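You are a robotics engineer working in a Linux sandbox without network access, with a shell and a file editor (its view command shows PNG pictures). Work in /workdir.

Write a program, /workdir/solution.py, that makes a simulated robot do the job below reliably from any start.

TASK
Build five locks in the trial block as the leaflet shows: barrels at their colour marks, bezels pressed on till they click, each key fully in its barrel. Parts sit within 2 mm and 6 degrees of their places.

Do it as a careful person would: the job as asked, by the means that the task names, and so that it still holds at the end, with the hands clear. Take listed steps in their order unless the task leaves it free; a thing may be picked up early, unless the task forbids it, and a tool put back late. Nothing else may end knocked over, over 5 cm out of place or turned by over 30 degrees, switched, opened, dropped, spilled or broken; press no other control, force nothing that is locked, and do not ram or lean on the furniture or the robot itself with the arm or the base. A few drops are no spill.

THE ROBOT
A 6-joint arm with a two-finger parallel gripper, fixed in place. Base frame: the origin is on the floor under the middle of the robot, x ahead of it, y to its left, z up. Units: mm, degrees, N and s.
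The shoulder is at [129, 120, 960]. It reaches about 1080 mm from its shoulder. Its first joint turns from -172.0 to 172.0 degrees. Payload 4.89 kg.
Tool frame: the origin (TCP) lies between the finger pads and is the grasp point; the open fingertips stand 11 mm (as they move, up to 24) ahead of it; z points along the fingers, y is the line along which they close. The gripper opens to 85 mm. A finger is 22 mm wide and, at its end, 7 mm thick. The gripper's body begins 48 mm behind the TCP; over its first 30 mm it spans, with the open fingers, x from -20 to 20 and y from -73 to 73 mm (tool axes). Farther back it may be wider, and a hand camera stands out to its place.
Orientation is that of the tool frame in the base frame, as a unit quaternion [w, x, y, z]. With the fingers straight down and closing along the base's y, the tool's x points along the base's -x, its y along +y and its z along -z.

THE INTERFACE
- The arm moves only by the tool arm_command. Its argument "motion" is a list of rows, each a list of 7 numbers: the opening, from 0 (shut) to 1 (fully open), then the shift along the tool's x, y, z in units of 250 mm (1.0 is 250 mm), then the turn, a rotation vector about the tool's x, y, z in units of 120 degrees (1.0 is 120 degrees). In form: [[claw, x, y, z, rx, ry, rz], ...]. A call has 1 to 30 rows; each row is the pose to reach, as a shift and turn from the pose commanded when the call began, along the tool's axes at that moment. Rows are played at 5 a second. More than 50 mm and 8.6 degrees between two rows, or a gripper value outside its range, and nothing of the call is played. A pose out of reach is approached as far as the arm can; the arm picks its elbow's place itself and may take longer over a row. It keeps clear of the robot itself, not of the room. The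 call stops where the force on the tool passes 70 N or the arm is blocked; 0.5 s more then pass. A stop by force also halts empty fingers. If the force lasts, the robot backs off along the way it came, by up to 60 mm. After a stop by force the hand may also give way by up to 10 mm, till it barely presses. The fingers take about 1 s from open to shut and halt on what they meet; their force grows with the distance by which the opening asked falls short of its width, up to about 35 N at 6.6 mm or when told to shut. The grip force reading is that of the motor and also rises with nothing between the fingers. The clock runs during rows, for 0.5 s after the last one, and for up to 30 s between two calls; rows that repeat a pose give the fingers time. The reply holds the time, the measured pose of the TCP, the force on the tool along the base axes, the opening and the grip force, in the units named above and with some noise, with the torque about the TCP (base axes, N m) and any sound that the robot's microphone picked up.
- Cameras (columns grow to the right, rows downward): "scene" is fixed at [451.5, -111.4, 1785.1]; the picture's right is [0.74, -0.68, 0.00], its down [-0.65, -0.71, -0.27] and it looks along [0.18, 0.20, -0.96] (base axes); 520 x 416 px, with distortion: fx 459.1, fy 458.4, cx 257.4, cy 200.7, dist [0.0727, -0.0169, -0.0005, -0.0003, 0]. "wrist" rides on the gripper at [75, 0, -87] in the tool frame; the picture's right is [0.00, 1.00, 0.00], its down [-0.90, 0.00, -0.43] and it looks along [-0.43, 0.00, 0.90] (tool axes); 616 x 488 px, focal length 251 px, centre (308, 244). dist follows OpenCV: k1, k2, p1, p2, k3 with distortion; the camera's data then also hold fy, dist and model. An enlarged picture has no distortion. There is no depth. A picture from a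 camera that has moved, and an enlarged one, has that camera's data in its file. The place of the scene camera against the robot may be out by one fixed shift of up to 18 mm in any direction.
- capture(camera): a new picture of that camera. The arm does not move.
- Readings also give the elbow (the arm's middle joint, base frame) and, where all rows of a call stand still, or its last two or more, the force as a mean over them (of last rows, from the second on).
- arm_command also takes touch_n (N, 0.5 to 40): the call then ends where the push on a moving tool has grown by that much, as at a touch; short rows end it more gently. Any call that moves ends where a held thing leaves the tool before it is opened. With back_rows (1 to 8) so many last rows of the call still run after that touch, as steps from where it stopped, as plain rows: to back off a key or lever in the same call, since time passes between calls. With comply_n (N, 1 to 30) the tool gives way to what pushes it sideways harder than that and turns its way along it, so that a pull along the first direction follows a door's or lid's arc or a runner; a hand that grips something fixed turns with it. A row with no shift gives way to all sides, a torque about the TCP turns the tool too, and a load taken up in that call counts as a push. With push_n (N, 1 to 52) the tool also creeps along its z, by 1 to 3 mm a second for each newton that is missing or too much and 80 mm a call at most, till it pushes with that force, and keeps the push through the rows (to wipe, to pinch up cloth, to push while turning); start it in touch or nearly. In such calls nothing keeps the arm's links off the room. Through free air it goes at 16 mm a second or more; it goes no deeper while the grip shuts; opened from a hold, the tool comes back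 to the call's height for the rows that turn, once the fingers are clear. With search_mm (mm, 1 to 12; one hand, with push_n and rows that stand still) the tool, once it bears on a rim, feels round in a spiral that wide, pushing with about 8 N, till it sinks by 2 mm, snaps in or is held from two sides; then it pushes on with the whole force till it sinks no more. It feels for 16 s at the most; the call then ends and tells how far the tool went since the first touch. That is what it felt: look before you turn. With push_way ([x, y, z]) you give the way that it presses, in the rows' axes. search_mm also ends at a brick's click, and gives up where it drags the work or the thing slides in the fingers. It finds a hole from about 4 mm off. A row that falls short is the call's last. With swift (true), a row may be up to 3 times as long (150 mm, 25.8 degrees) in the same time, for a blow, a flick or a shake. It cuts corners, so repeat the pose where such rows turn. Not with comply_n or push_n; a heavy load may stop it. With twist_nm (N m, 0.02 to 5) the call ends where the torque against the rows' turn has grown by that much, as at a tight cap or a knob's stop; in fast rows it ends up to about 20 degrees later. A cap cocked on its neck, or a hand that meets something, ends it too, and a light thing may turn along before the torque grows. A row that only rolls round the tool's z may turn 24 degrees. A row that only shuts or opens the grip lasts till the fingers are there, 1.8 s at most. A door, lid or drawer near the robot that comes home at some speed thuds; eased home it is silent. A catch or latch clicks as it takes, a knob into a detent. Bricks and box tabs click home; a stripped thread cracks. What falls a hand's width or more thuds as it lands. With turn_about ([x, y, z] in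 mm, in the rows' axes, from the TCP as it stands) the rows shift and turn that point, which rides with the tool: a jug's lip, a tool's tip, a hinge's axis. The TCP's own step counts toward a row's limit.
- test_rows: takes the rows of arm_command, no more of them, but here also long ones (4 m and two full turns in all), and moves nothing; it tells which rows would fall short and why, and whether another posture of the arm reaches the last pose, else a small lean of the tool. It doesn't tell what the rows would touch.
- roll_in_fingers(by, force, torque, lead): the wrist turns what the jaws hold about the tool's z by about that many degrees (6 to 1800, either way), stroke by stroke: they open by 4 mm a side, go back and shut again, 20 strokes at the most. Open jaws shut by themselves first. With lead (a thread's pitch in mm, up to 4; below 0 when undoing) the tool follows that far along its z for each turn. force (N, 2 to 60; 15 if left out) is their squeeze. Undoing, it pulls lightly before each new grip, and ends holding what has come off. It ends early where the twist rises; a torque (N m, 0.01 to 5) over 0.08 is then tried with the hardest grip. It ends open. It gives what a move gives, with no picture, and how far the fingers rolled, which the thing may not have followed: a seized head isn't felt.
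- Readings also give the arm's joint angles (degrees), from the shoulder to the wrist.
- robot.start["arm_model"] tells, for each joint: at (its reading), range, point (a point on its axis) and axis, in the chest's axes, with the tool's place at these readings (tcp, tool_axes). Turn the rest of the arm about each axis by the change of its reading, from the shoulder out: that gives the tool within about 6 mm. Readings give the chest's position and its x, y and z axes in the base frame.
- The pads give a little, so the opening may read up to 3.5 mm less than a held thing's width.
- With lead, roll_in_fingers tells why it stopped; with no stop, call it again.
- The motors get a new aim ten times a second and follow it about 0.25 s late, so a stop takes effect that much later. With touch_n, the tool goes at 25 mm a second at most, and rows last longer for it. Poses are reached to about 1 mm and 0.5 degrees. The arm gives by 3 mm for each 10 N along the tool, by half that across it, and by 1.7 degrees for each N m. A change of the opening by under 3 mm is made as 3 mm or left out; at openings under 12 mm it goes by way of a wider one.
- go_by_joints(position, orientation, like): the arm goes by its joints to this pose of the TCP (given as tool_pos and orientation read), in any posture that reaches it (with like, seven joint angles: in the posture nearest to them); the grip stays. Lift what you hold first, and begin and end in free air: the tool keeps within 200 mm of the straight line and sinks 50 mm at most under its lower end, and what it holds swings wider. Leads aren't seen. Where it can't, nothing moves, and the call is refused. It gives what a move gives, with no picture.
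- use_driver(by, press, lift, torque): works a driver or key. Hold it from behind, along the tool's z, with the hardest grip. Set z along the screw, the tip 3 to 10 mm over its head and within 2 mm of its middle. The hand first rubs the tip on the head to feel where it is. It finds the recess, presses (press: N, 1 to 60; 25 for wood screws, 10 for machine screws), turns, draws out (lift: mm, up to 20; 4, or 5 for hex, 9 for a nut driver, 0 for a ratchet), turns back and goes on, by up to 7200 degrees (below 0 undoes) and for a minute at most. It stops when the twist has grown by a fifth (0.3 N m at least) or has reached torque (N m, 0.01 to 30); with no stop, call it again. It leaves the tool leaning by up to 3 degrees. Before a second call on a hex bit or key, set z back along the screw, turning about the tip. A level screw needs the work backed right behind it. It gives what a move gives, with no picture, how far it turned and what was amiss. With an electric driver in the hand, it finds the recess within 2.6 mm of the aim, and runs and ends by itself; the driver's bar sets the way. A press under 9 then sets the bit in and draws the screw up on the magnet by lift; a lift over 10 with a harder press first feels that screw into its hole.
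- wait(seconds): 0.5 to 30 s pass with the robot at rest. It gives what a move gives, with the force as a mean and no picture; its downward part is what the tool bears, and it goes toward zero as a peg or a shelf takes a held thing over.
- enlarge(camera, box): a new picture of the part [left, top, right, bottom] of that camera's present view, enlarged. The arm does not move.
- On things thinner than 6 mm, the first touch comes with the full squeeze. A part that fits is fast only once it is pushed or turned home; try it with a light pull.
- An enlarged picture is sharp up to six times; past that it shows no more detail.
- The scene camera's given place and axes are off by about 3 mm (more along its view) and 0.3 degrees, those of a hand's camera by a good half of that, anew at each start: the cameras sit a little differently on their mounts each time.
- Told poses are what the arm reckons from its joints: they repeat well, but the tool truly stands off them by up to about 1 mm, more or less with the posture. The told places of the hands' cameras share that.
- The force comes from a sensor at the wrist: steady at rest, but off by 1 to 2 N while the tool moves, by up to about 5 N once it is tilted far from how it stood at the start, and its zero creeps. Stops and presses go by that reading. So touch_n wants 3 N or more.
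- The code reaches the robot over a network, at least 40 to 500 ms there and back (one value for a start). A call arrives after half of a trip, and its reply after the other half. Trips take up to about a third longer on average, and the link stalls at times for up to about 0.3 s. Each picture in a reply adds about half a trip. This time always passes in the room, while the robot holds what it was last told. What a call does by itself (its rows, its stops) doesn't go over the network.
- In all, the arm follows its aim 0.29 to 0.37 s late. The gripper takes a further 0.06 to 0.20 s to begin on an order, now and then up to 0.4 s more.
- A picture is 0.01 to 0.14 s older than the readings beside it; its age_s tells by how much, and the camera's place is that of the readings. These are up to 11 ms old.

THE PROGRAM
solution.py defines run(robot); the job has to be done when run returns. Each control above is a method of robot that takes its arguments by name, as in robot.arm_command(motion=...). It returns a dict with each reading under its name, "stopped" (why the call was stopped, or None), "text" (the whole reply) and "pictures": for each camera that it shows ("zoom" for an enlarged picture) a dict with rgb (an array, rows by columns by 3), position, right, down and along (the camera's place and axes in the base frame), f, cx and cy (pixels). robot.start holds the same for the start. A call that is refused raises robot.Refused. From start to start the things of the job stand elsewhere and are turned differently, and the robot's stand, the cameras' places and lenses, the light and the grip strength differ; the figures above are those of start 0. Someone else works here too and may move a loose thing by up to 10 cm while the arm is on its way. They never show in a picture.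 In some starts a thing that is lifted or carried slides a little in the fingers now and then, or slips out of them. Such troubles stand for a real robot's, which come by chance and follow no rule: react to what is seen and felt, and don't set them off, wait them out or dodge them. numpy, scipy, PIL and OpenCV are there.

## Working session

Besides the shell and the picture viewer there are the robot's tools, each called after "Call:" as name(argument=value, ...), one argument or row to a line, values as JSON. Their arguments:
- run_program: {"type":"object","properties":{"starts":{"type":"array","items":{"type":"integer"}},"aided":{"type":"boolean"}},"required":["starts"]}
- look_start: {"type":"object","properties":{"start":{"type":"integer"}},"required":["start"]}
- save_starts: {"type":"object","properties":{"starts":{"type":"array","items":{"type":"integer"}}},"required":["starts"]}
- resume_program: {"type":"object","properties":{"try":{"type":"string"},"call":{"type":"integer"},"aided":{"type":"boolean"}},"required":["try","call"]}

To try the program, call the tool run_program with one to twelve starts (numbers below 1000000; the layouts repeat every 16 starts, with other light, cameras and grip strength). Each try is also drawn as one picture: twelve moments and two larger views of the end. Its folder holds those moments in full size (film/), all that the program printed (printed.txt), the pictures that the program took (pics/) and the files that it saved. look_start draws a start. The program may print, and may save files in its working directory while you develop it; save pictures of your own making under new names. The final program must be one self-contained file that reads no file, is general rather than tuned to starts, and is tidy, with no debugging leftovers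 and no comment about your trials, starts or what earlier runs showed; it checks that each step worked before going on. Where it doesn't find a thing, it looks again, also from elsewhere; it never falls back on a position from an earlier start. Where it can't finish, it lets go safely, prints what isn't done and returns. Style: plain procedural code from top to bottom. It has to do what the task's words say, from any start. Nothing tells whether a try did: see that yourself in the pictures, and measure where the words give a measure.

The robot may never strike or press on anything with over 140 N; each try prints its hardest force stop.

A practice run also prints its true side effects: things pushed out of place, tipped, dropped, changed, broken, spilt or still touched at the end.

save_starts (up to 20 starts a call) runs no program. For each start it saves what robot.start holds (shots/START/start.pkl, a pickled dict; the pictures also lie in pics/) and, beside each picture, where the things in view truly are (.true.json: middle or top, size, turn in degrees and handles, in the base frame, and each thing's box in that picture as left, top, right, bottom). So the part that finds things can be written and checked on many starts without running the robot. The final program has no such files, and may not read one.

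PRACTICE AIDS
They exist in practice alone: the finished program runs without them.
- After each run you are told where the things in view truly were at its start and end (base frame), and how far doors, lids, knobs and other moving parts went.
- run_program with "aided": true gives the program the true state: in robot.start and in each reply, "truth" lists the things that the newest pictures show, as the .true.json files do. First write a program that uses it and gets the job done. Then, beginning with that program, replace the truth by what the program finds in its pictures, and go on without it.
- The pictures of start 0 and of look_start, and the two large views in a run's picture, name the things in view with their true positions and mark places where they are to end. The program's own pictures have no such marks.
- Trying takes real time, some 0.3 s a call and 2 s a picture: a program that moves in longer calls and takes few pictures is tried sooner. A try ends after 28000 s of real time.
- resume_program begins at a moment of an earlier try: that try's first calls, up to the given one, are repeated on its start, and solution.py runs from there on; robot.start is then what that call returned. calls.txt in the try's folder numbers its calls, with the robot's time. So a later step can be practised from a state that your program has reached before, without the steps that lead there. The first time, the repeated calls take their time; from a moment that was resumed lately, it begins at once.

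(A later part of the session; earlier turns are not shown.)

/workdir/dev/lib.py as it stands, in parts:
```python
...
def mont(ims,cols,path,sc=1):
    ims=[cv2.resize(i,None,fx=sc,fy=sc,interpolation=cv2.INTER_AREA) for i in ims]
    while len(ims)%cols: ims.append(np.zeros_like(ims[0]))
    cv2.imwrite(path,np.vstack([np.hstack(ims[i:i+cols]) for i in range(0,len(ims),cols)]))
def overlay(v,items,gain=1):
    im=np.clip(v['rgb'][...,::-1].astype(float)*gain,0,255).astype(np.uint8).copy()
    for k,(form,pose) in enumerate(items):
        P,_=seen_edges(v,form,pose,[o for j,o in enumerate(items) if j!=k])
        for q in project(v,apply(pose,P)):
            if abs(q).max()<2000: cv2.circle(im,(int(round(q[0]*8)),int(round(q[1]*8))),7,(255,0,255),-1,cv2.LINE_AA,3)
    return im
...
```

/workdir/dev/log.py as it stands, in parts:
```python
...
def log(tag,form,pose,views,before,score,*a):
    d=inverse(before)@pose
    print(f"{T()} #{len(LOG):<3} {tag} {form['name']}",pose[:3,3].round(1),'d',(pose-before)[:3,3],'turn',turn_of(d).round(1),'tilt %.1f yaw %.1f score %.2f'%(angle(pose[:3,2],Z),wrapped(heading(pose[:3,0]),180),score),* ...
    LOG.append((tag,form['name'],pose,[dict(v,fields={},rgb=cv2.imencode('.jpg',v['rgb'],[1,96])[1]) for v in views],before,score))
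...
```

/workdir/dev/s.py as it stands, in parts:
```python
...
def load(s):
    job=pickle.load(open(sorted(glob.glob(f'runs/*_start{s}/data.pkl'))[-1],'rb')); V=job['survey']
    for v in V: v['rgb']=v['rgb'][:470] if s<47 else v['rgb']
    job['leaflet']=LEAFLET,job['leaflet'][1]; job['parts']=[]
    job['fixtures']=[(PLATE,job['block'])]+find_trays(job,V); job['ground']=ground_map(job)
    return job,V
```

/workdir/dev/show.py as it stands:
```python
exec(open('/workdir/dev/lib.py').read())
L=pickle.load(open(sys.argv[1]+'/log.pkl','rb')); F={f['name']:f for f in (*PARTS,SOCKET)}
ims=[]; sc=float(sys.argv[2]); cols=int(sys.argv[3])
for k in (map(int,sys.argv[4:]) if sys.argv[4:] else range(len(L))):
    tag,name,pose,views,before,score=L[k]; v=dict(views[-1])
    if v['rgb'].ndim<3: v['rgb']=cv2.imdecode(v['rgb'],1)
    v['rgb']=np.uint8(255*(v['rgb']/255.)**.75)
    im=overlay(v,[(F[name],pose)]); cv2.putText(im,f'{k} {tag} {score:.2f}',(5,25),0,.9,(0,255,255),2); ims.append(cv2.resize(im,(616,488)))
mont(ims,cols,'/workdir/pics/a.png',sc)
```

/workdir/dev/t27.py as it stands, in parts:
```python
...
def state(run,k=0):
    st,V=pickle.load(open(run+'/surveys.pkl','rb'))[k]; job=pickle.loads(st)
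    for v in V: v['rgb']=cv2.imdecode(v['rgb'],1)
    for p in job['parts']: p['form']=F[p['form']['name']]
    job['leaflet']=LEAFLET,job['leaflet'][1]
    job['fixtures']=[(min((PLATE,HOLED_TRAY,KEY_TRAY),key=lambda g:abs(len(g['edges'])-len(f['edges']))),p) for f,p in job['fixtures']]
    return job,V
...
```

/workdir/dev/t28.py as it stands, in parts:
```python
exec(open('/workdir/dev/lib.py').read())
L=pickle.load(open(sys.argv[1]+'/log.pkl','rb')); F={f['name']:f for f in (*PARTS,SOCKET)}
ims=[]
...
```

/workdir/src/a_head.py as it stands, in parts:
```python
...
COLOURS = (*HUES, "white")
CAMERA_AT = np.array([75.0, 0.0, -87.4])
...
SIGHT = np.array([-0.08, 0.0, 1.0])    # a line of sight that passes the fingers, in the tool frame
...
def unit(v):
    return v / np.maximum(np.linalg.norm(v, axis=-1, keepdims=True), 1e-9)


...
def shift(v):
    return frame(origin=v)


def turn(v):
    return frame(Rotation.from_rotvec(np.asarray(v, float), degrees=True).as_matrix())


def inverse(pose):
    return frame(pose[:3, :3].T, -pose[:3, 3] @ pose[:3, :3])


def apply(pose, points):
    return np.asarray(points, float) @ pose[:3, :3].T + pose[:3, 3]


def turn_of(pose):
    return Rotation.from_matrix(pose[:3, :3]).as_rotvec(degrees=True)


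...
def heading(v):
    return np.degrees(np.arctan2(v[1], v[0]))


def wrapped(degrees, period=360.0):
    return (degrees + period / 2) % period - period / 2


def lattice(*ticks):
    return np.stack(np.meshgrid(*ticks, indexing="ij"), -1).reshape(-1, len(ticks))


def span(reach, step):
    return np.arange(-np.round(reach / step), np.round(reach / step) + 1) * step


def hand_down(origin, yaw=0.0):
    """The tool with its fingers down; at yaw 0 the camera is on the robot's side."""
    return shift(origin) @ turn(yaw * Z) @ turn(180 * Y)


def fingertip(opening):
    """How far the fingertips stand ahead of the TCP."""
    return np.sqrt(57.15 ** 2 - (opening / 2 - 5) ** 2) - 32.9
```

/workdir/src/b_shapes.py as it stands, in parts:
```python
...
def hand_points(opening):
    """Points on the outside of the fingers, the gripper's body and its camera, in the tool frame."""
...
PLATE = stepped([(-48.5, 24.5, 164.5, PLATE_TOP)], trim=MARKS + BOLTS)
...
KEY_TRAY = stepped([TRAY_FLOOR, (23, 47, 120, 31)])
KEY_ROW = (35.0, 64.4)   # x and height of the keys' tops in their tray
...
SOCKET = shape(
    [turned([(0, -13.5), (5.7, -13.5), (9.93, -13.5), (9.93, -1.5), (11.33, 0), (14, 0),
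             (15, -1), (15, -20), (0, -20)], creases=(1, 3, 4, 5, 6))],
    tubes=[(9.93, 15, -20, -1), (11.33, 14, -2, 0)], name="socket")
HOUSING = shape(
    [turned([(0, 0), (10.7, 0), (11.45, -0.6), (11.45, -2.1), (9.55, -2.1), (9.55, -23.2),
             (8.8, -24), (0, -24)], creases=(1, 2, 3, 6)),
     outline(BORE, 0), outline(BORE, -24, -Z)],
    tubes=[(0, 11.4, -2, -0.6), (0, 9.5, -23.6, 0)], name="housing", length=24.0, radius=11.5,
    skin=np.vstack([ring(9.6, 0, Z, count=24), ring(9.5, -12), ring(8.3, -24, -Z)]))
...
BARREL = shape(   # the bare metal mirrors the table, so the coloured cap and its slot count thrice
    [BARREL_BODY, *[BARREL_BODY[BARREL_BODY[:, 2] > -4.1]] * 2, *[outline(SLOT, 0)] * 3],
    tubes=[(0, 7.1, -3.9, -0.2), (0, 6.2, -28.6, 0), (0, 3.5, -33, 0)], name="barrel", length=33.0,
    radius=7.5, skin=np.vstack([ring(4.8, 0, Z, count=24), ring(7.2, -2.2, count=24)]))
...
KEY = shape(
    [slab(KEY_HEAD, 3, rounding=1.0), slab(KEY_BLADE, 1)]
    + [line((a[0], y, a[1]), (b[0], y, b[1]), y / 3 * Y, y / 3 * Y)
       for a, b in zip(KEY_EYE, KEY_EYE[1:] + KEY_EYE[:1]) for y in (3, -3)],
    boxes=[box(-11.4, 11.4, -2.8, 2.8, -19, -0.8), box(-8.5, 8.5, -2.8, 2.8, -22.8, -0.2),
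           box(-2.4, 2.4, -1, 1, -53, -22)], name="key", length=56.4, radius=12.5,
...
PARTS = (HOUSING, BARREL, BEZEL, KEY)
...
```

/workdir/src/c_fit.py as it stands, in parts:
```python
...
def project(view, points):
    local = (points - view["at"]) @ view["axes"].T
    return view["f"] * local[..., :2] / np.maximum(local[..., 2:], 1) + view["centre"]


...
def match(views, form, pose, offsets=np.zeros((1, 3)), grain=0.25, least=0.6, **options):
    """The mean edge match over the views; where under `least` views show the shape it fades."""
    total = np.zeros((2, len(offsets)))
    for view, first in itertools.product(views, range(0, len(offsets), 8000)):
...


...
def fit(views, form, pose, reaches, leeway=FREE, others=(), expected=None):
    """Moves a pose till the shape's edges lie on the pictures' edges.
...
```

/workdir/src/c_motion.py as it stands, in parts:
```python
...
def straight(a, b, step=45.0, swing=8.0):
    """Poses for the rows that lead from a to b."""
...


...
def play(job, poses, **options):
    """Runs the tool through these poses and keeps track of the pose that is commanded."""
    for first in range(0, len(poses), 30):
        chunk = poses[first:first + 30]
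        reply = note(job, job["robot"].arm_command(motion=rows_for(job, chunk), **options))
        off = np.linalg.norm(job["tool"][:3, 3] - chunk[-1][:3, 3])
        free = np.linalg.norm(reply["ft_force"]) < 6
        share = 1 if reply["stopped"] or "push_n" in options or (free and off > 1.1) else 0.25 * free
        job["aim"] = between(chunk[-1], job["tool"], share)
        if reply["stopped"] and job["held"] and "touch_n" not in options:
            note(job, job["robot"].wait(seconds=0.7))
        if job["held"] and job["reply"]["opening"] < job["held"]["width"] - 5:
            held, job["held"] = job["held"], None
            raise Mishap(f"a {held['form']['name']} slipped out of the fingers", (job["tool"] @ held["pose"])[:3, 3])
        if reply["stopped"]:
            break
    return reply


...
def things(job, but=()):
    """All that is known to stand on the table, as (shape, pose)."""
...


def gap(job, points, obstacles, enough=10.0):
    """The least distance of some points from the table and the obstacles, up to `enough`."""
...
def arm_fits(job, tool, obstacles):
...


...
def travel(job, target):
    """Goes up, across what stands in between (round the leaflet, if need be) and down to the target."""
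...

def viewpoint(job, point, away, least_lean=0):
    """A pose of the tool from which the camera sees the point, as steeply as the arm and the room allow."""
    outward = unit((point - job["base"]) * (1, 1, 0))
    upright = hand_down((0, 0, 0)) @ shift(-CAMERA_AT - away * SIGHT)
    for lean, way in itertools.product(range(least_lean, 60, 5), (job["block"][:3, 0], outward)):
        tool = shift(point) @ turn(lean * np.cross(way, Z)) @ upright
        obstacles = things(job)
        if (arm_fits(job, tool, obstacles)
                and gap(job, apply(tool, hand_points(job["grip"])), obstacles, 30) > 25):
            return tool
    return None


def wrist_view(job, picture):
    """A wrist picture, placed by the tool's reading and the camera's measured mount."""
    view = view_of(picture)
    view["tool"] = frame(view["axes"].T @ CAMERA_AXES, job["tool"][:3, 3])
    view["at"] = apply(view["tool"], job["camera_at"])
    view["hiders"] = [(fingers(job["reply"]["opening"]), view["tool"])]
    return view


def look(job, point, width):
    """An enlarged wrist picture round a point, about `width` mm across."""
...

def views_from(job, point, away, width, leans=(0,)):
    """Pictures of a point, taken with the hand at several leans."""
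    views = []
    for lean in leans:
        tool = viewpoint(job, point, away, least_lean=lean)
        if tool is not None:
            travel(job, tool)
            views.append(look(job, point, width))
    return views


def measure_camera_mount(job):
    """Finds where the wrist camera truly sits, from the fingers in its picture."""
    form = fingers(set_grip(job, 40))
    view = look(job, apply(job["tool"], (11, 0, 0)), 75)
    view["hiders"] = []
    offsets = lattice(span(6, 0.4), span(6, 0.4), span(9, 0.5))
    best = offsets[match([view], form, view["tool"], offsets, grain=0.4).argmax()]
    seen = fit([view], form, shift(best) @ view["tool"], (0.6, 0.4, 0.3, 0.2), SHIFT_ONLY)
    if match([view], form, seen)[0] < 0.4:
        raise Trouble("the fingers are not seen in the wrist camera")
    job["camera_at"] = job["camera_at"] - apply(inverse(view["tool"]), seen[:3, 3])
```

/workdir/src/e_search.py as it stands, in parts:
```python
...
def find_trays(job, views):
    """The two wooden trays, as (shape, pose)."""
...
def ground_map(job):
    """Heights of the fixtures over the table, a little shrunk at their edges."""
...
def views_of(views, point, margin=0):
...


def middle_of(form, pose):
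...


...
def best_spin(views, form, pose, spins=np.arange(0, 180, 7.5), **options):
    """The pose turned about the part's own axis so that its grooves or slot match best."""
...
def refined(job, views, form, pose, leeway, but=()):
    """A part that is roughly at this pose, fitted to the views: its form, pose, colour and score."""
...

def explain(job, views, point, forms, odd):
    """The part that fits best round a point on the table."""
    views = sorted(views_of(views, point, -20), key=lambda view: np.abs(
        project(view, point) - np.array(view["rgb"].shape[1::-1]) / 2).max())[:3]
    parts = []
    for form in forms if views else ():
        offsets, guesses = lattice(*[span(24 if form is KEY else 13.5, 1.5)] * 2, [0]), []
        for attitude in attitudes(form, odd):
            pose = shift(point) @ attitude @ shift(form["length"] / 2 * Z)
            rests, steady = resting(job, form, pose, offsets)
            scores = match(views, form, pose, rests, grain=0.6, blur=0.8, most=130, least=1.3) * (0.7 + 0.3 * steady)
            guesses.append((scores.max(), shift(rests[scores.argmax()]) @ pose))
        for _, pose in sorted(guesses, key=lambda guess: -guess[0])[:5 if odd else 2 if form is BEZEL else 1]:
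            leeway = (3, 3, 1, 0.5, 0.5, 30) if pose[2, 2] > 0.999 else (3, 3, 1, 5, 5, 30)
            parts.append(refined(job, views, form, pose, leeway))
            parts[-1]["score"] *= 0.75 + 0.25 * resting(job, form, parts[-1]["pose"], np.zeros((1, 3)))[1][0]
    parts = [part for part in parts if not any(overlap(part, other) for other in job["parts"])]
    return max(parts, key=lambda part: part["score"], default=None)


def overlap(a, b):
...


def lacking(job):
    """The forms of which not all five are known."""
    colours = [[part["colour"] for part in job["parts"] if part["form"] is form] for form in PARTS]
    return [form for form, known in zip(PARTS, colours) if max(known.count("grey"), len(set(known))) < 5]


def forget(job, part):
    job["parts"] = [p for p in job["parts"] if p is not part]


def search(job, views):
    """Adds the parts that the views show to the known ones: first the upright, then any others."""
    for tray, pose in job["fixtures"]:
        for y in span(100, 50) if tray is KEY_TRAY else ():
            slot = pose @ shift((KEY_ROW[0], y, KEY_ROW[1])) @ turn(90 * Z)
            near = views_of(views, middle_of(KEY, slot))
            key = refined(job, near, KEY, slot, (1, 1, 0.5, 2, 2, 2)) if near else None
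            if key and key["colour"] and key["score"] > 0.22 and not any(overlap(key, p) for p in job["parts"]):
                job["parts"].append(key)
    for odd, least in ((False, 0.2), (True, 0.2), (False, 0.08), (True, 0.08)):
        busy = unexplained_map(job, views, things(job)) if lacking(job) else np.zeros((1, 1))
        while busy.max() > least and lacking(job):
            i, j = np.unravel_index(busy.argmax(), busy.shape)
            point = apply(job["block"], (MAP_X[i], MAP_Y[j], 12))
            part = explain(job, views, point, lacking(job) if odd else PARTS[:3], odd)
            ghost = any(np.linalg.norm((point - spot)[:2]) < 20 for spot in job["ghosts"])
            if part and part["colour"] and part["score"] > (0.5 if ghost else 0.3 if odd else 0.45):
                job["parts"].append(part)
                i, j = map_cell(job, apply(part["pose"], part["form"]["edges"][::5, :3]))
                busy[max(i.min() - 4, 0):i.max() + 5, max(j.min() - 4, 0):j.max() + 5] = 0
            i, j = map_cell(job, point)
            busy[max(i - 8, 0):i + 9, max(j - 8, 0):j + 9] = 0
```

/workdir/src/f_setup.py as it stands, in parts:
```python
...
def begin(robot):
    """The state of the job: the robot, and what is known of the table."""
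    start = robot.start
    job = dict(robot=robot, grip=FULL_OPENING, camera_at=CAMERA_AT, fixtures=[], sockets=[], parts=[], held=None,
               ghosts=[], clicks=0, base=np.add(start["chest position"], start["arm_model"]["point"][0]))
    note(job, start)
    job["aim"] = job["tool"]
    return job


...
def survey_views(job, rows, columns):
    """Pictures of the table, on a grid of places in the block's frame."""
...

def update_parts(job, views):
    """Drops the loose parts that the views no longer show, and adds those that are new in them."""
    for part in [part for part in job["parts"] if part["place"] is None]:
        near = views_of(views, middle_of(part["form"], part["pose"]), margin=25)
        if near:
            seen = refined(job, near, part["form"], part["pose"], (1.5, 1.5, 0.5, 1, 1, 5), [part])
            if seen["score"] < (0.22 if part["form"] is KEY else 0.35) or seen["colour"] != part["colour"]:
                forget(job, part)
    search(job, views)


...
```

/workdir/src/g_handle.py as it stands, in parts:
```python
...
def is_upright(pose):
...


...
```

View /workdir/pics/a.png

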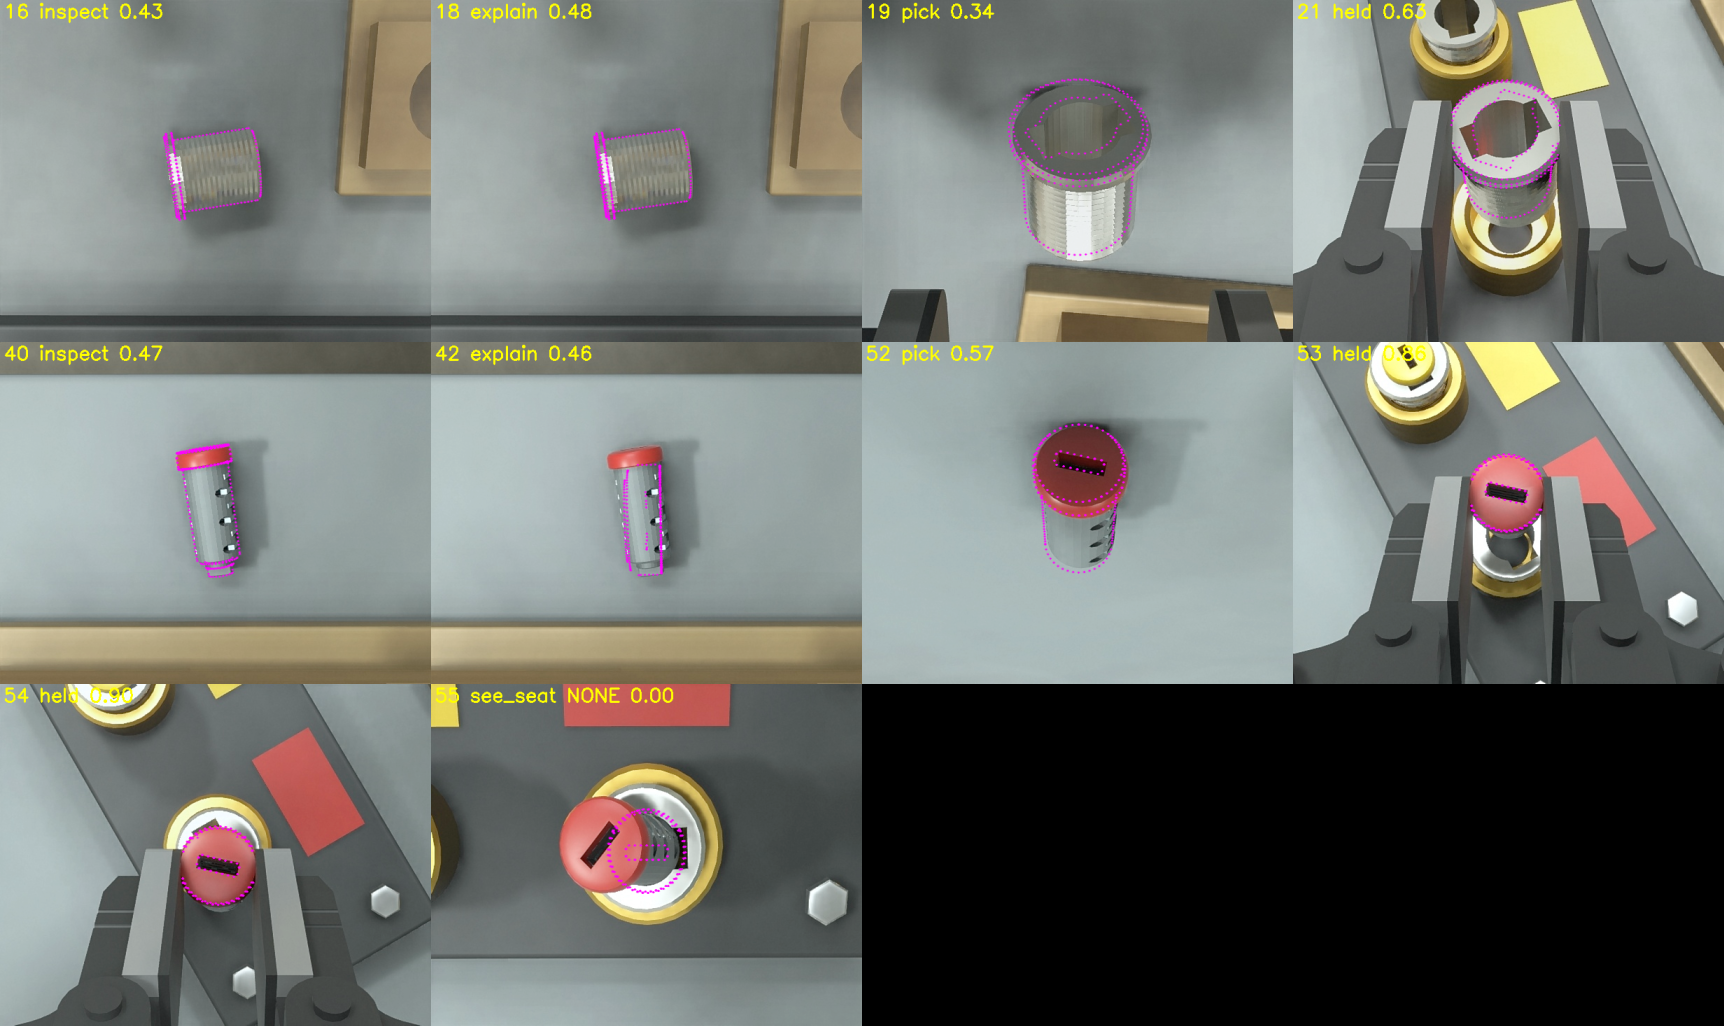

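```bash
cd /workdir; cat > dev/t29.py <<'E'
__name__='x'
exec(open('/workdir/dev/t27.py').read())
ims=[]
for run in sys.argv[1:]:
    job,V=state(run); tray=[p for f,p in job['fixtures'] if f is KEY_TRAY][0]; out=[]
    for y in span(100,50):
        slot=tray@shift((KEY_ROW[0],y,KEY_ROW[1]))@turn(90*Z); near=views_of(V,middle_of(KEY,slot))
        k=refined(job,near,KEY,slot,(1,1,.5,2,2,2)); out.append('%d %s %.2f'%(len(near),k['colour'],k['score']))
        if k['colour'] in ('white',None):
            for v in near[:4]:
                c=project(v,middle_of(KEY,slot)+12*Z).astype(int); im=overlay(v,[(KEY,k['pose'])]) if len(ims)%2 else v['rgb'][...,::-1]
                im=cv2.copyMakeBorder(im,80,80,80,80,0); ims.append(cv2.resize(im[c[1]+25:c[1]+135,c[0]+25:c[0]+135],(250,250)))
    print(run,out)
mont(ims,7,'/workdir/pics/a.png',1)
E
python3 dev/t29.py runs/017_start49 runs/017_start51 runs/017_start50 runs/017_start54 runs/017_start55 runs/016_start52; grep -v "peak" runs/017_start49/printed.txt | cut -c1-190 | grep "SURVEY\|Trying\|STOP\|SLID\|STRAI"; grep -h "SURVEY\|Trying\|STOP\|SLID\|STRAI" runs/017_start5[045]/printed.txt | cut -c1-150
```

```text
runs/017_start49 ['1 yellow 0.01', '4 white 0.13', '4 red 0.31', '4 green 0.35', '4 blue 0.45']
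runs/017_start51 ['4 yellow 0.57', '4 white 0.34', '3 red 0.56', '4 green 0.49', '4 blue 0.37']
runs/017_start50 ['4 yellow 0.64', '4 white 0.47', '3 red 0.70', '4 green 0.53', '4 blue 0.60']
runs/017_start54 ['4 yellow 0.63', '4 white 0.57', '4 red 0.73', '3 green 0.65', '4 blue 0.70']
runs/017_start55 ['4 yellow 0.56', '4 white 0.50', '4 red 0.70', '4 green 0.68', '4 blue 0.59']
runs/016_start52 ['3 yellow 0.50', '4 white 0.46', '3 red 0.43', '4 green 0.40', '4 blue 0.56']
  52 SURVEY 21 views 88s gone new keyr0.29 keyg0.37 keyb0.44 bezg0.64/19 bezg0.61 houg0.72 bezg0.62 barg0.67 houg0.76 houg0.70 bezg0.64 houg0.74 barr0.77 barw0.76 bary0.78 bezg0.62 houg0.76 
Trying again: a bezel is no longer where it was
 429 SURVEY 6 views 29s gone new keyy0.22[ 797. -399.  776.] bezg0.66[ 653. -129.  744.] lacking ['key']
 626 SURVEY 21 views 44s gone keyy0.22[ 797. -399.  776.] new lacking ['key']
 699 SURVEY 21 views 32s gone new keyy0.54[ 797. -401.  776.] lacking ['key']
 769 SURVEY 21 views 32s gone new lacking ['key']
 814 #72  held key [ 864.4 -166.5  862. ] d [ 0.8  0.1 -0.7] turn [ 0.5 -1.1 -0.7] tilt 1.2 yaw 89.0 score 0.61 open 24.4 SLID
 910 #87  held key [863.9   1.2 862.1] d [ 0.9  0.1 -1. ] turn [ 0.4 -0.9 -0.6] tilt 1.0 yaw 89.4 score 0.58 open 24.4 SLID
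 966 SURVEY 21 views 37s gone new lacking ['key']
1039 SURVEY 21 views 32s gone new lacking ['key']
1110 SURVEY 21 views 30s gone new lacking ['key']
1182 SURVEY 21 views 27s gone new lacking ['key']
1251 SURVEY 21 views 30s gone new lacking ['key']
1323 SURVEY 21 views 30s gone new lacking ['key']
  48 SURVEY 20 views 47s gone new keyy0.66 keyw0.47 keyr0.69 keyg0.55 keyb0.61 bezg0.73 bezg0.66 bezg0.53/27 houg0.78 houg0.73 bezg0.72 houg0.76 barw0
Trying again: a housing is no longer where it was
 161 SURVEY 6 views 2s gone new houg0.76[820. -23. 754.] lacking []
 518 #66  held bezel [864.3 -98.1 820. ] d [-0.1  0.1  2.1] turn [ 0.3 -3.5  0. ] tilt 3.4 yaw -3.1 score 0.62 open 27.3 SLID
Trying again: a bezel does not go in
 594 SURVEY 6 views 0s gone new lacking []
 736 #92  held key [ 865.9 -154.8  863.3] d [ 1.1  0.1 -1. ] turn [ 0.6 -1.2 -0.5] tilt 1.4 yaw 89.5 score 0.59 open 24.4 SLID
  49 SURVEY 21 views 36s gone new keyy0.65 keyw0.58 keyr0.73 keyg0.67 keyb0.71 bezg0.72 bezg0.68 barb0.89 bezg0.64 barr0.87 bary0.88 bezg0.68/27 bezg0
 473 #64  held bezel [916.9   2.5 815.3] d [ 1.8 -0.1  1.5] turn [ 0.3 -2.6  0. ] tilt 2.6 yaw -5.7 score 0.41 open 26.6 SLID
 533 #74  held key [ 915.8 -165.7  861.2] d [ 1.2 -0.  -1.5] turn [ 0.  -1.3 -0.8] tilt 1.5 yaw 89.1 score 0.51 open 24.5 SLID
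  60 SURVEY 21 views 42s gone new keyy0.57 keyw0.49 keyr0.71 keyg0.71 keyb0.58 bezg0.68 bezg0.63 bezg0.61 barb0.85 barg0.88 houg0.74 bezg0.73 houg0.75
 267 #26  held barrel [ 915.9 -116.7  834.8] d [ 0.4  0.  -1.1] turn [ 0.7 -1.3 -0. ] tilt 1.4 yaw 89.7 score 0.78 open 14.4 SLID
Trying again: a bezel is no longer where it was
 590 SURVEY 6 views 3s gone new bezg0.59[714. -43. 744.] lacking []
 744 #84  held key [915.8  -4.7 863.7] d [ 0.  -0.1  0.2] turn [ 1.  -0.9  0.1] tilt 1.4 yaw -89.9 score 0.70 open 24.5 SLID
```

View /workdir/pics/a.png

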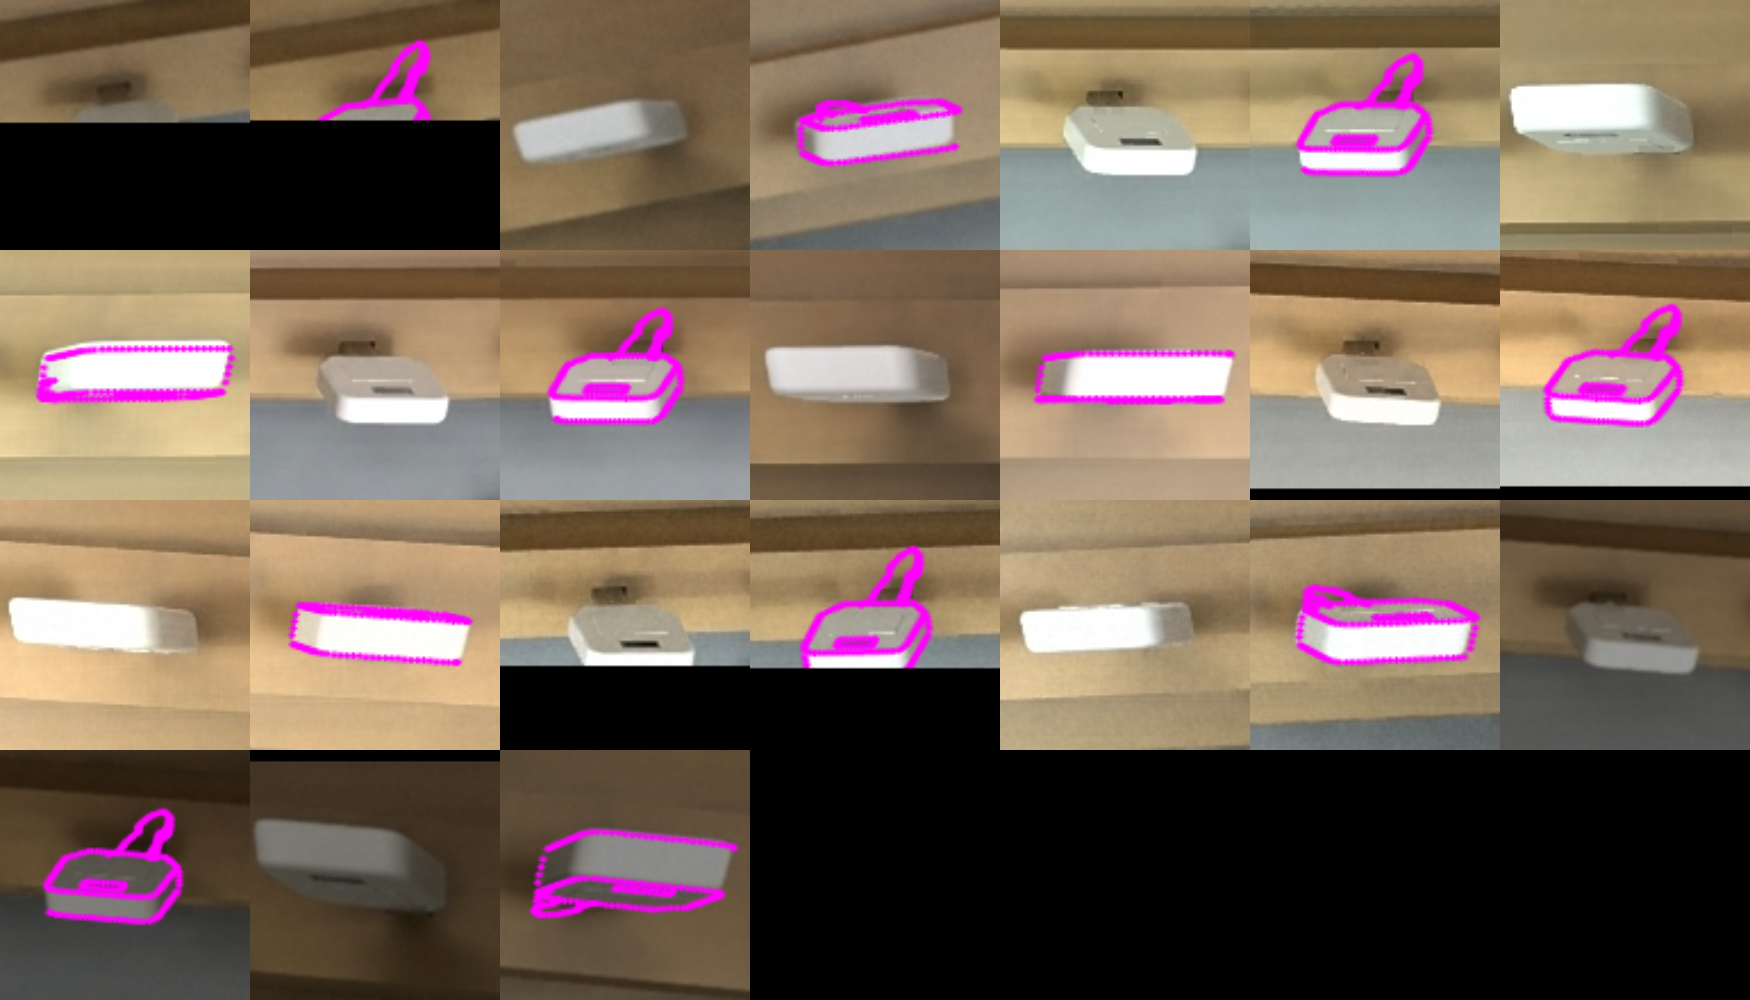

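```bash
cd /workdir; grep -v "peak" runs/017_start50/printed.txt | cut -c1-170 | awk '/#63 /{f=1} f' | head -42; python3 dev/show.py runs/017_start50 0.7 4 64 65 66 67 68 69
```

```text
 504 #63  inspect bezel [ 647.5 -377.1  752.5] d [ 0.1  0.1 -0.4] turn [ 1.1 -0.3 -0.8] tilt 23.7 yaw 60.9 score 0.58 grey
 504 #64  explain bezel [ 646.3 -375.3  753.6] d [0. 0. 0.] turn [0. 0. 0.] tilt 19.3 yaw -3.9 score 0.78 grey
      plan 0.1s cost 1.6 spare 12 w 28 pick tilt 14 yaw -1 put tilt 5 yaw -0 [ 0.5  0.  16.1]
 506 #65  pick bezel [ 646.4 -375.4  753.6] d [ 0.  -0.   0.1] turn [-0.1  0.   0.4] tilt 19.3 yaw -3.5 score 0.75 grey
 518 #66  held bezel [864.3 -98.1 820. ] d [-0.1  0.1  2.1] turn [ 0.3 -3.5  0. ] tilt 3.4 yaw -3.1 score 0.62 open 27.3 SLID
 519 #67  held bezel [865.1 -98.9 816.7] d [ 0.  0. -0.] turn [ 0.1 -0.   0. ] tilt 0.4 yaw -2.7 score 0.52 open 27.3 
      target [ 0.  -0.1  0. ]
      down insert [ 0.1 -0.   2.1] [0.5, 0.2, 0.2] TOUCH
      down insert [ 0.8 -0.5  4.3] [0.7, 0.2, -0.8] TOUCH
      down insert [-1.1  0.5  3.3] [0.5, -0.4, -1.1] TOUCH
 532 #68  held bezel [864.1 -98.6 816.8] d [ 0.1  0.  -0. ] turn [ 0.  -0.4  0. ] tilt 0.6 yaw -2.7 score 0.54 open 27.3 
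      target [-0.1 -0.   0. ]
      down insert [-0.3 -0.1  1.9] [-0.1, 0.2, -0.1] TOUCH
      down insert [0.2 1.1 4. ] [-0.1, -0.4, 0.0] TOUCH
      down insert [-0.2 -1.1  4.6] [-0.8, 0.4, -0.4] TOUCH
      down insert [1.6 0.3 4.4] [0.5, -0.3, -1.6] TOUCH
      down insert [-1.  -0.4  1.9] [1.4, 0.4, 0.4] TOUCH
 553 #69  held bezel [864.3 -98.  817. ] d [ 0.1 -0.  -0. ] turn [ 0.  -0.3  0. ] tilt 0.1 yaw -3.2 score 0.54 open 27.3 
      target [0. 0. 0.]
      down insert [-0.6  0.4  2. ] [0.2, -0.7, -0.3] TOUCH
      down insert [0.9 0.3 4. ] [0.0, -0.2, -0.6] TOUCH
      down insert [-0.6 -0.8  4.7] [0.6, -0.4, -0.3] TOUCH
      down insert [-1.   0.9  4.4] [0.0, -0.1, -0.1] TOUCH
      down insert [ 0.2 -0.5  3.8] [-0.3, -0.1, -0.3] TOUCH
Trying again: a bezel does not go in
 578 #70  held bezel [ 646.3 -375.1  779.3] d [ 0.1 -0.  -0. ] turn [-0.1 -0.3  0. ] tilt 18.9 yaw -4.0 score 0.66 open 27.3 
      target [0. 0. 0.]
      down set_down [-0.4  0.2  2. ] [-1.0, 1.1, -0.6] TOUCH
 594 SURVEY 6 views 0s gone new lacking []
 594 == bezel 4
 598 #71  inspect bezel [ 647.2 -375.7  753.6] d [ 0.9 -0.4 -0.1] turn [ 0.4  0.8 -1.3] tilt 20.1 yaw -4.9 score 0.79 grey
 598 #72  inspect bezel [ 647.2 -375.7  753.6] d [-0.  0.  0.] turn [0.  0.  0.4] tilt 20.1 yaw -4.4 score 0.79 grey
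 598 #73  explain bezel [ 647.2 -375.7  753.6] d [0. 0. 0.] turn [0. 0. 0.] tilt 20.0 yaw 10.5 score 0.78 grey
      plan 0.1s cost 1.7 spare 12 w 28 pick tilt 15 yaw -2 put tilt 5 yaw -0 [ 0.5 -0.  16.1]
 601 #74  pick bezel [ 647.3 -375.7  753.6] d [0.1 0.  0. ] turn [-0.1  0.   0.2] tilt 20.2 yaw -4.2 score 0.74 grey
 613 #75  held bezel [864.6 -97.9 818.2] d [ 0.3 -0.   0.8] turn [-0.1  0.   0. ] tilt 0.5 yaw -2.4 score 0.50 open 27.3 
      target [0. 0. 0.]
      down insert [ 0.4 -0.1  0.5] [0.4, -0.2, 1.6] 
 623 #76  see_seat bezel [864.4 -98.4 790.9] d [-0.3  0.2  1.7] turn [0.3 0.1 5. ] tilt 0.3 yaw -85.0 score 0.83 grey
      down press [0.2 0.1 0.9] [-0.6, -1.1, 1.7] 
      push 28  [ 0.4 -0.6 -2.6] [-8.1, 1.3, 29.0] click 
 638 #77  see_seat bezel [865.5 -98.4 788.4] d [ 0.8  0.1 -0.9] turn [-0.4  0.1 -1.6] tilt 0.4 yaw 88.4 score 0.81 grey
```

View /workdir/pics/a.png

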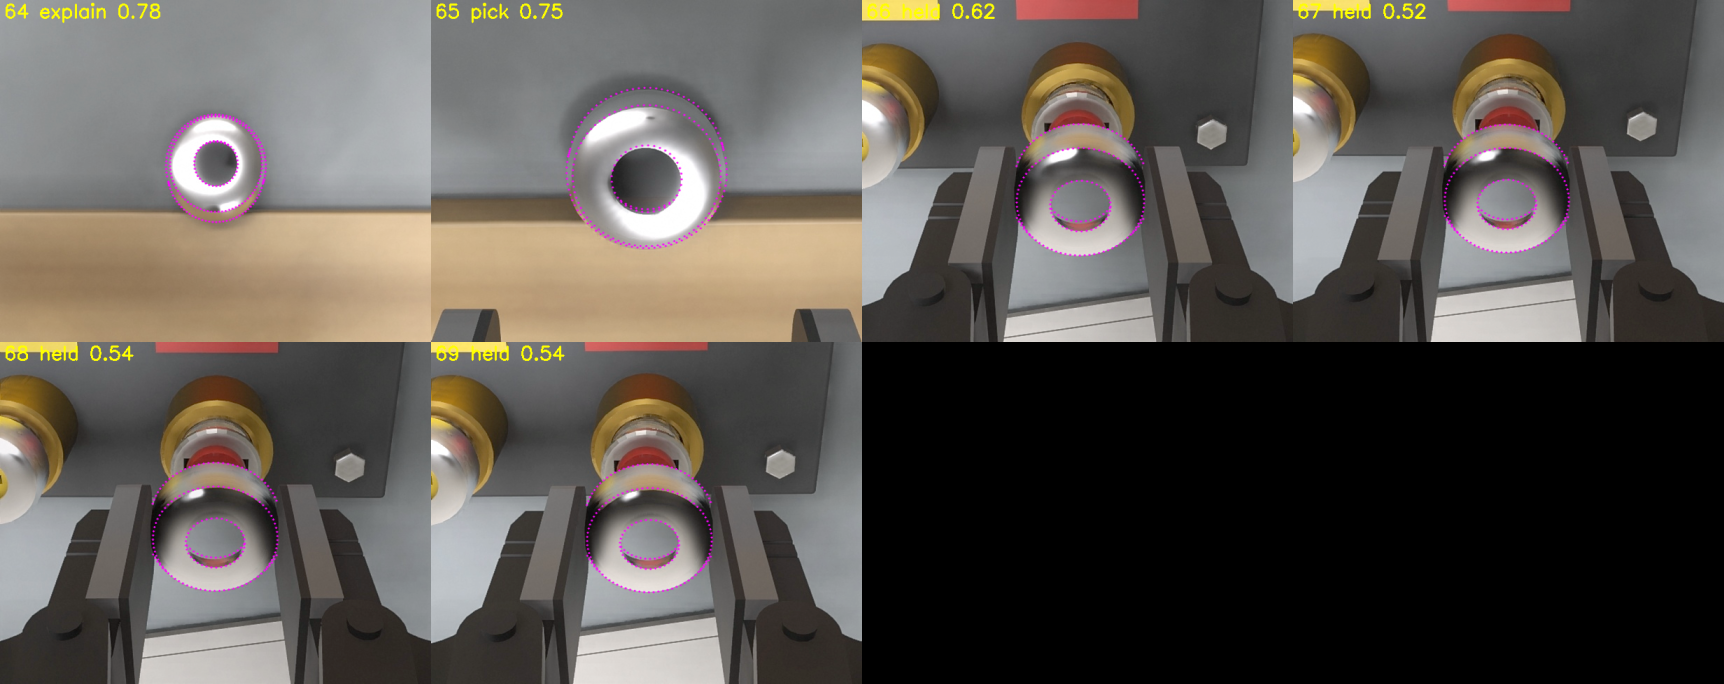

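```bash
cd /workdir; cp -r src src_v1
python3 - <<'E'
def sub(p,a,b,new):
    s=open(p).read(); i=s.index(a); j=s.index(b,i) if b else len(s); open(p,'w').write(s[:i]+new+s[j:])
def rep(p,a,b):
    s=open(p).read(); assert a in s,a; open(p,'w').write(s.replace(a,b))
# motion
rep('src/c_motion.py','''    for first in range(0, len(poses), 30):
        chunk = poses[first:first + 30]
''','''    while poses:
        poses = straight(job["aim"], poses[0], 48, 8.3)[:-1] + poses
        chunk, poses = poses[:30], poses[30:]
''')
sub('src/c_motion.py','def viewpoint','def wrist_view','''def viewpoint(job, point, away, least_lean=0, side=None):
    """A pose of the tool from which the camera sees the point, as steeply as the arm and the room allow.

    The hand leans to the given side, else toward the robot.
    """
    sides = (-job["block"][:3, 0], job["base"] - point) if side is None else (side,)
    upright, obstacles = hand_down((0, 0, 0)) @ shift(-CAMERA_AT - away * SIGHT), things(job)
    for lean, way in itertools.product(range(least_lean, 60, 5), sides):
        tool = shift(point) @ turn(lean * unit(np.cross(Z, way))) @ upright
        if (arm_fits(job, tool, obstacles)
                and gap(job, apply(tool, hand_points(job["grip"])), obstacles, 30) > 25):
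            return tool
    return None


''')
sub('src/c_motion.py','def views_from','def measure_camera','''def views_from(job, point, away, width, leans=(0,), side=None):
    """Pictures of a point, taken with the hand at several leans."""
    job["grip"], views = max(job["grip"], 50.0), []
    for lean in leans:
        tool = viewpoint(job, point, away, lean, side)
        if tool is not None:
            travel(job, tool)
            views.append(look(job, point, width))
    return views


''')
# search
sub('src/e_search.py','def lacking','def forget','''def is_lacking(job, form, colour):
    known = [part["colour"] for part in job["parts"] if part["form"] is form]
    return known.count(colour) < (5 if colour == "grey" else 1)


def lacking(job):
    """The forms of which not all five are known."""
    return [form for form in PARTS
            if any(is_lacking(job, form, colour) for colour in (COLOURS if form in (BARREL, KEY) else ["grey"]))]


''')
sub('src/e_search.py','    for tray, pose in job["fixtures"]:\n        for y','    for odd, least','')
sub('src/e_search.py','            ghost = any(','                job["parts"].append(part)','''            doubtful = (any(np.linalg.norm((point - spot)[:2]) < 20 for spot in job["ghosts"])
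                        or part and not is_lacking(job, part["form"], part["colour"]))
            if part and part["colour"] and part["score"] > (0.5 if doubtful else 0.3 if odd else 0.45):
''')
rep('src/e_search.py','def explain(','''def located(job, views, form, poses, offsets, leeway, but=()):
    """The part that fits best near these poses, each shifted by the offsets."""
    others = things(job, but)[1:]
    scores = np.array([match(views, form, pose, offsets, grain=0.45, others=others, most=250) for pose in poses])
    k, n = np.unravel_index(scores.argmax(), scores.shape)
    return refined(job, views, form, shift(offsets[n]) @ poses[k], leeway, but)


def best_of(parts):
    return max(filter(None, parts), key=lambda part: part["score"], default=None)


def explain(''')
rep('src/e_search.py','''    parts = [part for part in parts if not any(overlap(part, other) for other in job["parts"])]
    return max(parts, key=lambda part: part["score"], default=None)''','''    return best_of(part for part in parts if not any(overlap(part, other) for other in job["parts"]))''')
# setup
sub('src/f_setup.py','def update_parts',None,'''def find_racked_keys(job):
    """Looks into each slot of the key tray that is not known to hold a key."""
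    for (tray, pose), y in itertools.product(job["fixtures"], span(100, 50)):
        slot = dict(form=KEY, pose=pose @ shift((KEY_ROW[0], y, KEY_ROW[1])) @ turn(90 * Z))
        if tray is KEY_TRAY and KEY in lacking(job) and not any(overlap(slot, part) for part in job["parts"]):
            views = views_from(job, slot["pose"][:3, 3], 200, 120, (20,))
            offsets = lattice(span(4, 0.5), span(4, 0.5), [0])
            key = located(job, views, KEY, [slot["pose"]], offsets, (1, 1, 0.5, 2, 2, 2)) if views else None
            if key and key["colour"] and key["score"] > 0.3:
                job["parts"].append(key)


def update_parts(job, views):
    """Drops the loose parts that the views no longer show, and adds those that are new in them."""
    for part in job["parts"]:
        form, pose = part["form"], part["pose"]
        near = views_of(views, middle_of(form, pose), margin=25)
        if near and part["place"] is None and not (form is KEY and is_upright(pose)):
            offsets = lattice(span(1.5, 0.5), span(1.5, 0.5), [0])
            seen = located(job, near, form, [pose], offsets, (1.5, 1.5, 0.5, 1, 1, 5), [part])
            if seen["score"] < (0.35 if is_upright(pose) else 0.25) or seen["colour"] != part["colour"]:
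                forget(job, part)
    search(job, views)


def survey(job):
    """Looks over the whole table, each time from other places, and lists the trays and loose parts anew."""
    x, y = ((0, 0), (-35, 50), (35, -50))[job["surveys"] % 3]
    job["surveys"] += 1
    views = survey_views(job, x + np.array([-195, -50, 95]), y + span(450, 150))
    job["fixtures"] = [(PLATE, job["block"]), *find_trays(job, views)]
    job["ground"] = ground_map(job)
    find_racked_keys(job)
    update_parts(job, views)


def look_around(job, point):
    """Looks anew at the table round a point."""
    x, y, _ = apply(inverse(job["block"]), point)
    update_parts(job, survey_views(job, np.clip(x, -140, 40) + np.array([-70, 70]), y + span(100, 100)))
''')
rep('src/f_setup.py','ghosts=[], clicks=0,','ghosts=[], clicks=0, surveys=0,')
E
cat > dev/t30.py <<'E'
exec(open('/workdir/dev/lib.py').read())
F={f['name']:f for f in (*PARTS,SOCKET)}
for run in sys.argv[1:]:
    L=pickle.load(open(run+'/log.pkl','rb')); H={}; out=[]
    for k,(tag,name,pose,views,before,score) in enumerate(L):
        if tag=='see_seat' and name=='housing': H[round(before[1,3])]=pose
        if tag=='see_seat' and name=='barrel':
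            h=H[round(before[1,3])]; views=[dict(v,rgb=cv2.imdecode(v['rgb'],1)) for v in views]; o=[(BARREL,pose)]
            p=best_spin(views,HOUSING,h,span(24,3)+7,others=o); p=fit(views,HOUSING,p,(1,.7,.5,.35),(.5,.5,.5,.5,.5,10),o)
            out.append('%.1f>%.1f'%(wrapped(heading(h[:3,0])-90,180),wrapped(heading(p[:3,0])-90,180)))
    print(run,*out)
E
python3 dev/t30.py runs/017_start5[0145] runs/017_start49
```

```text
runs/017_start50 0.2>-0.6 0.1>0.2 0.4>0.3 -0.4>1.0 0.4>6.1
runs/017_start51 0.0>-14.7 -0.3>-0.3 0.7>0.7 0.4>0.2
runs/017_start54 0.2>0.5 -0.1>0.4 -0.3>-5.4 0.1>32.3 -0.1>-0.2
runs/017_start55 -0.2>-2.1 0.4>-0.1 0.0>2.4 -0.1>4.0 0.0>0.6
runs/017_start49 -0.5>-0.3 0.4>0.9 0.2>0.2 0.4>0.3 -0.1>-0.1
```

```bash
cd /workdir; cat > dev/ed.py <<'E'
def sub(p,a,b,new):
    s=open(p).read(); i=s.index(a); j=s.index(b,i) if b else len(s); open(p,'w').write(s[:i]+new+s[j:])
def rep(p,a,b):
    s=open(p).read(); assert a in s,a; open(p,'w').write(s.replace(a,b))
E
cat > dev/t31.py <<'E'
exec(open('/workdir/dev/lib.py').read())
F={f['name']:f for f in (*PARTS,SOCKET)}
L=pickle.load(open(sys.argv[1]+'/log.pkl','rb')); ims=[]
for k in map(int,sys.argv[2:]):
    tag,name,pose,views,before,score=L[k]; view=dict(views[0],rgb=cv2.imdecode(views[0]['rgb'],1)); form=F[name]
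    axes=view['tool'][:3,:3]; hp=inverse(view['tool'])@before
    def fitted(pose,*leeway):
        both=np.kron(np.eye(2),axes); own=np.r_[0,0,0,pose[:3,2]]*10
        pose=fit([view],form,pose,(1.5,1,.7,.5,.35,.25),both@np.diag(1/np.square(leeway))@both.T+np.outer(own,own)); return match([view],form,pose)[0],pose
    pads,slides=shift((fingertip(20)-4)*Z),lattice(span(8,.5),[0],span(8,.5))
    for tilt in span(24,6):
        pose=view['tool']@pads@turn(tilt*Y)@inverse(pads)@hp
        sc=match([view],form,pose,slides@axes.T,grain=.4,most=250); b=slides[sc.argmax()]
        s,p=fitted(shift(axes@b)@pose,1.5,.4,1.5,1,6,2); d=inverse(view['tool'])@p
        print(k,tilt,'%.2f'%sc.max(),b,'-> %.2f'%s,(d-hp)[:3,3],turn_of(d@inverse(hp)))
        if tilt in (-12,-6,0,6): ims.append(cv2.resize(overlay(view,[(form,p)])[40:340,158:458],(400,400)))
mont(ims,4,'/workdir/pics/a.png',1)
E
python3 dev/t31.py runs/017_start48 20
```

```text
20 -24.0 0.30 [ 8.  0. -6.] -> 0.27 [ 7.81  0.01 -5.45] [ -0.01 -22.75  -0.04]
20 -18.0 0.36 [ 6.  0. -3.] -> 0.32 [ 6.32  0.09 -2.71] [  0.11 -18.15   0.38]
20 -12.0 0.39 [ 5.  0. -2.] -> 0.33 [ 5.4   0.21 -1.65] [ -0.05 -10.01  -0.16]
20 -6.0 0.48 [0.  0.  6.5] -> 0.53 [0.37 0.19 6.22] [-0.31 -4.08 -0.76]
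20 0.0 0.56 [-1.   0.   7.5] -> 0.61 [-0.76 -0.03  6.89] [-0.52  2.16 -1.09]
20 6.0 0.59 [-1.5  0.   8. ] -> 0.61 [-1.39  0.01  7.95] [-0.33  5.65 -0.62]
20 12.0 0.46 [-2.  0.  8.] -> 0.50 [-1.85 -0.01  7.83] [-0.04 11.43 -0.07]
20 18.0 0.46 [0. 0. 8.] -> 0.41 [-0.29  0.17  7.55] [ 0.03 17.27  0.04]
20 24.0 0.49 [-2.  0.  7.] -> 0.43 [-2.06  0.04  6.88] [ 0.23 22.58  0.31]
```

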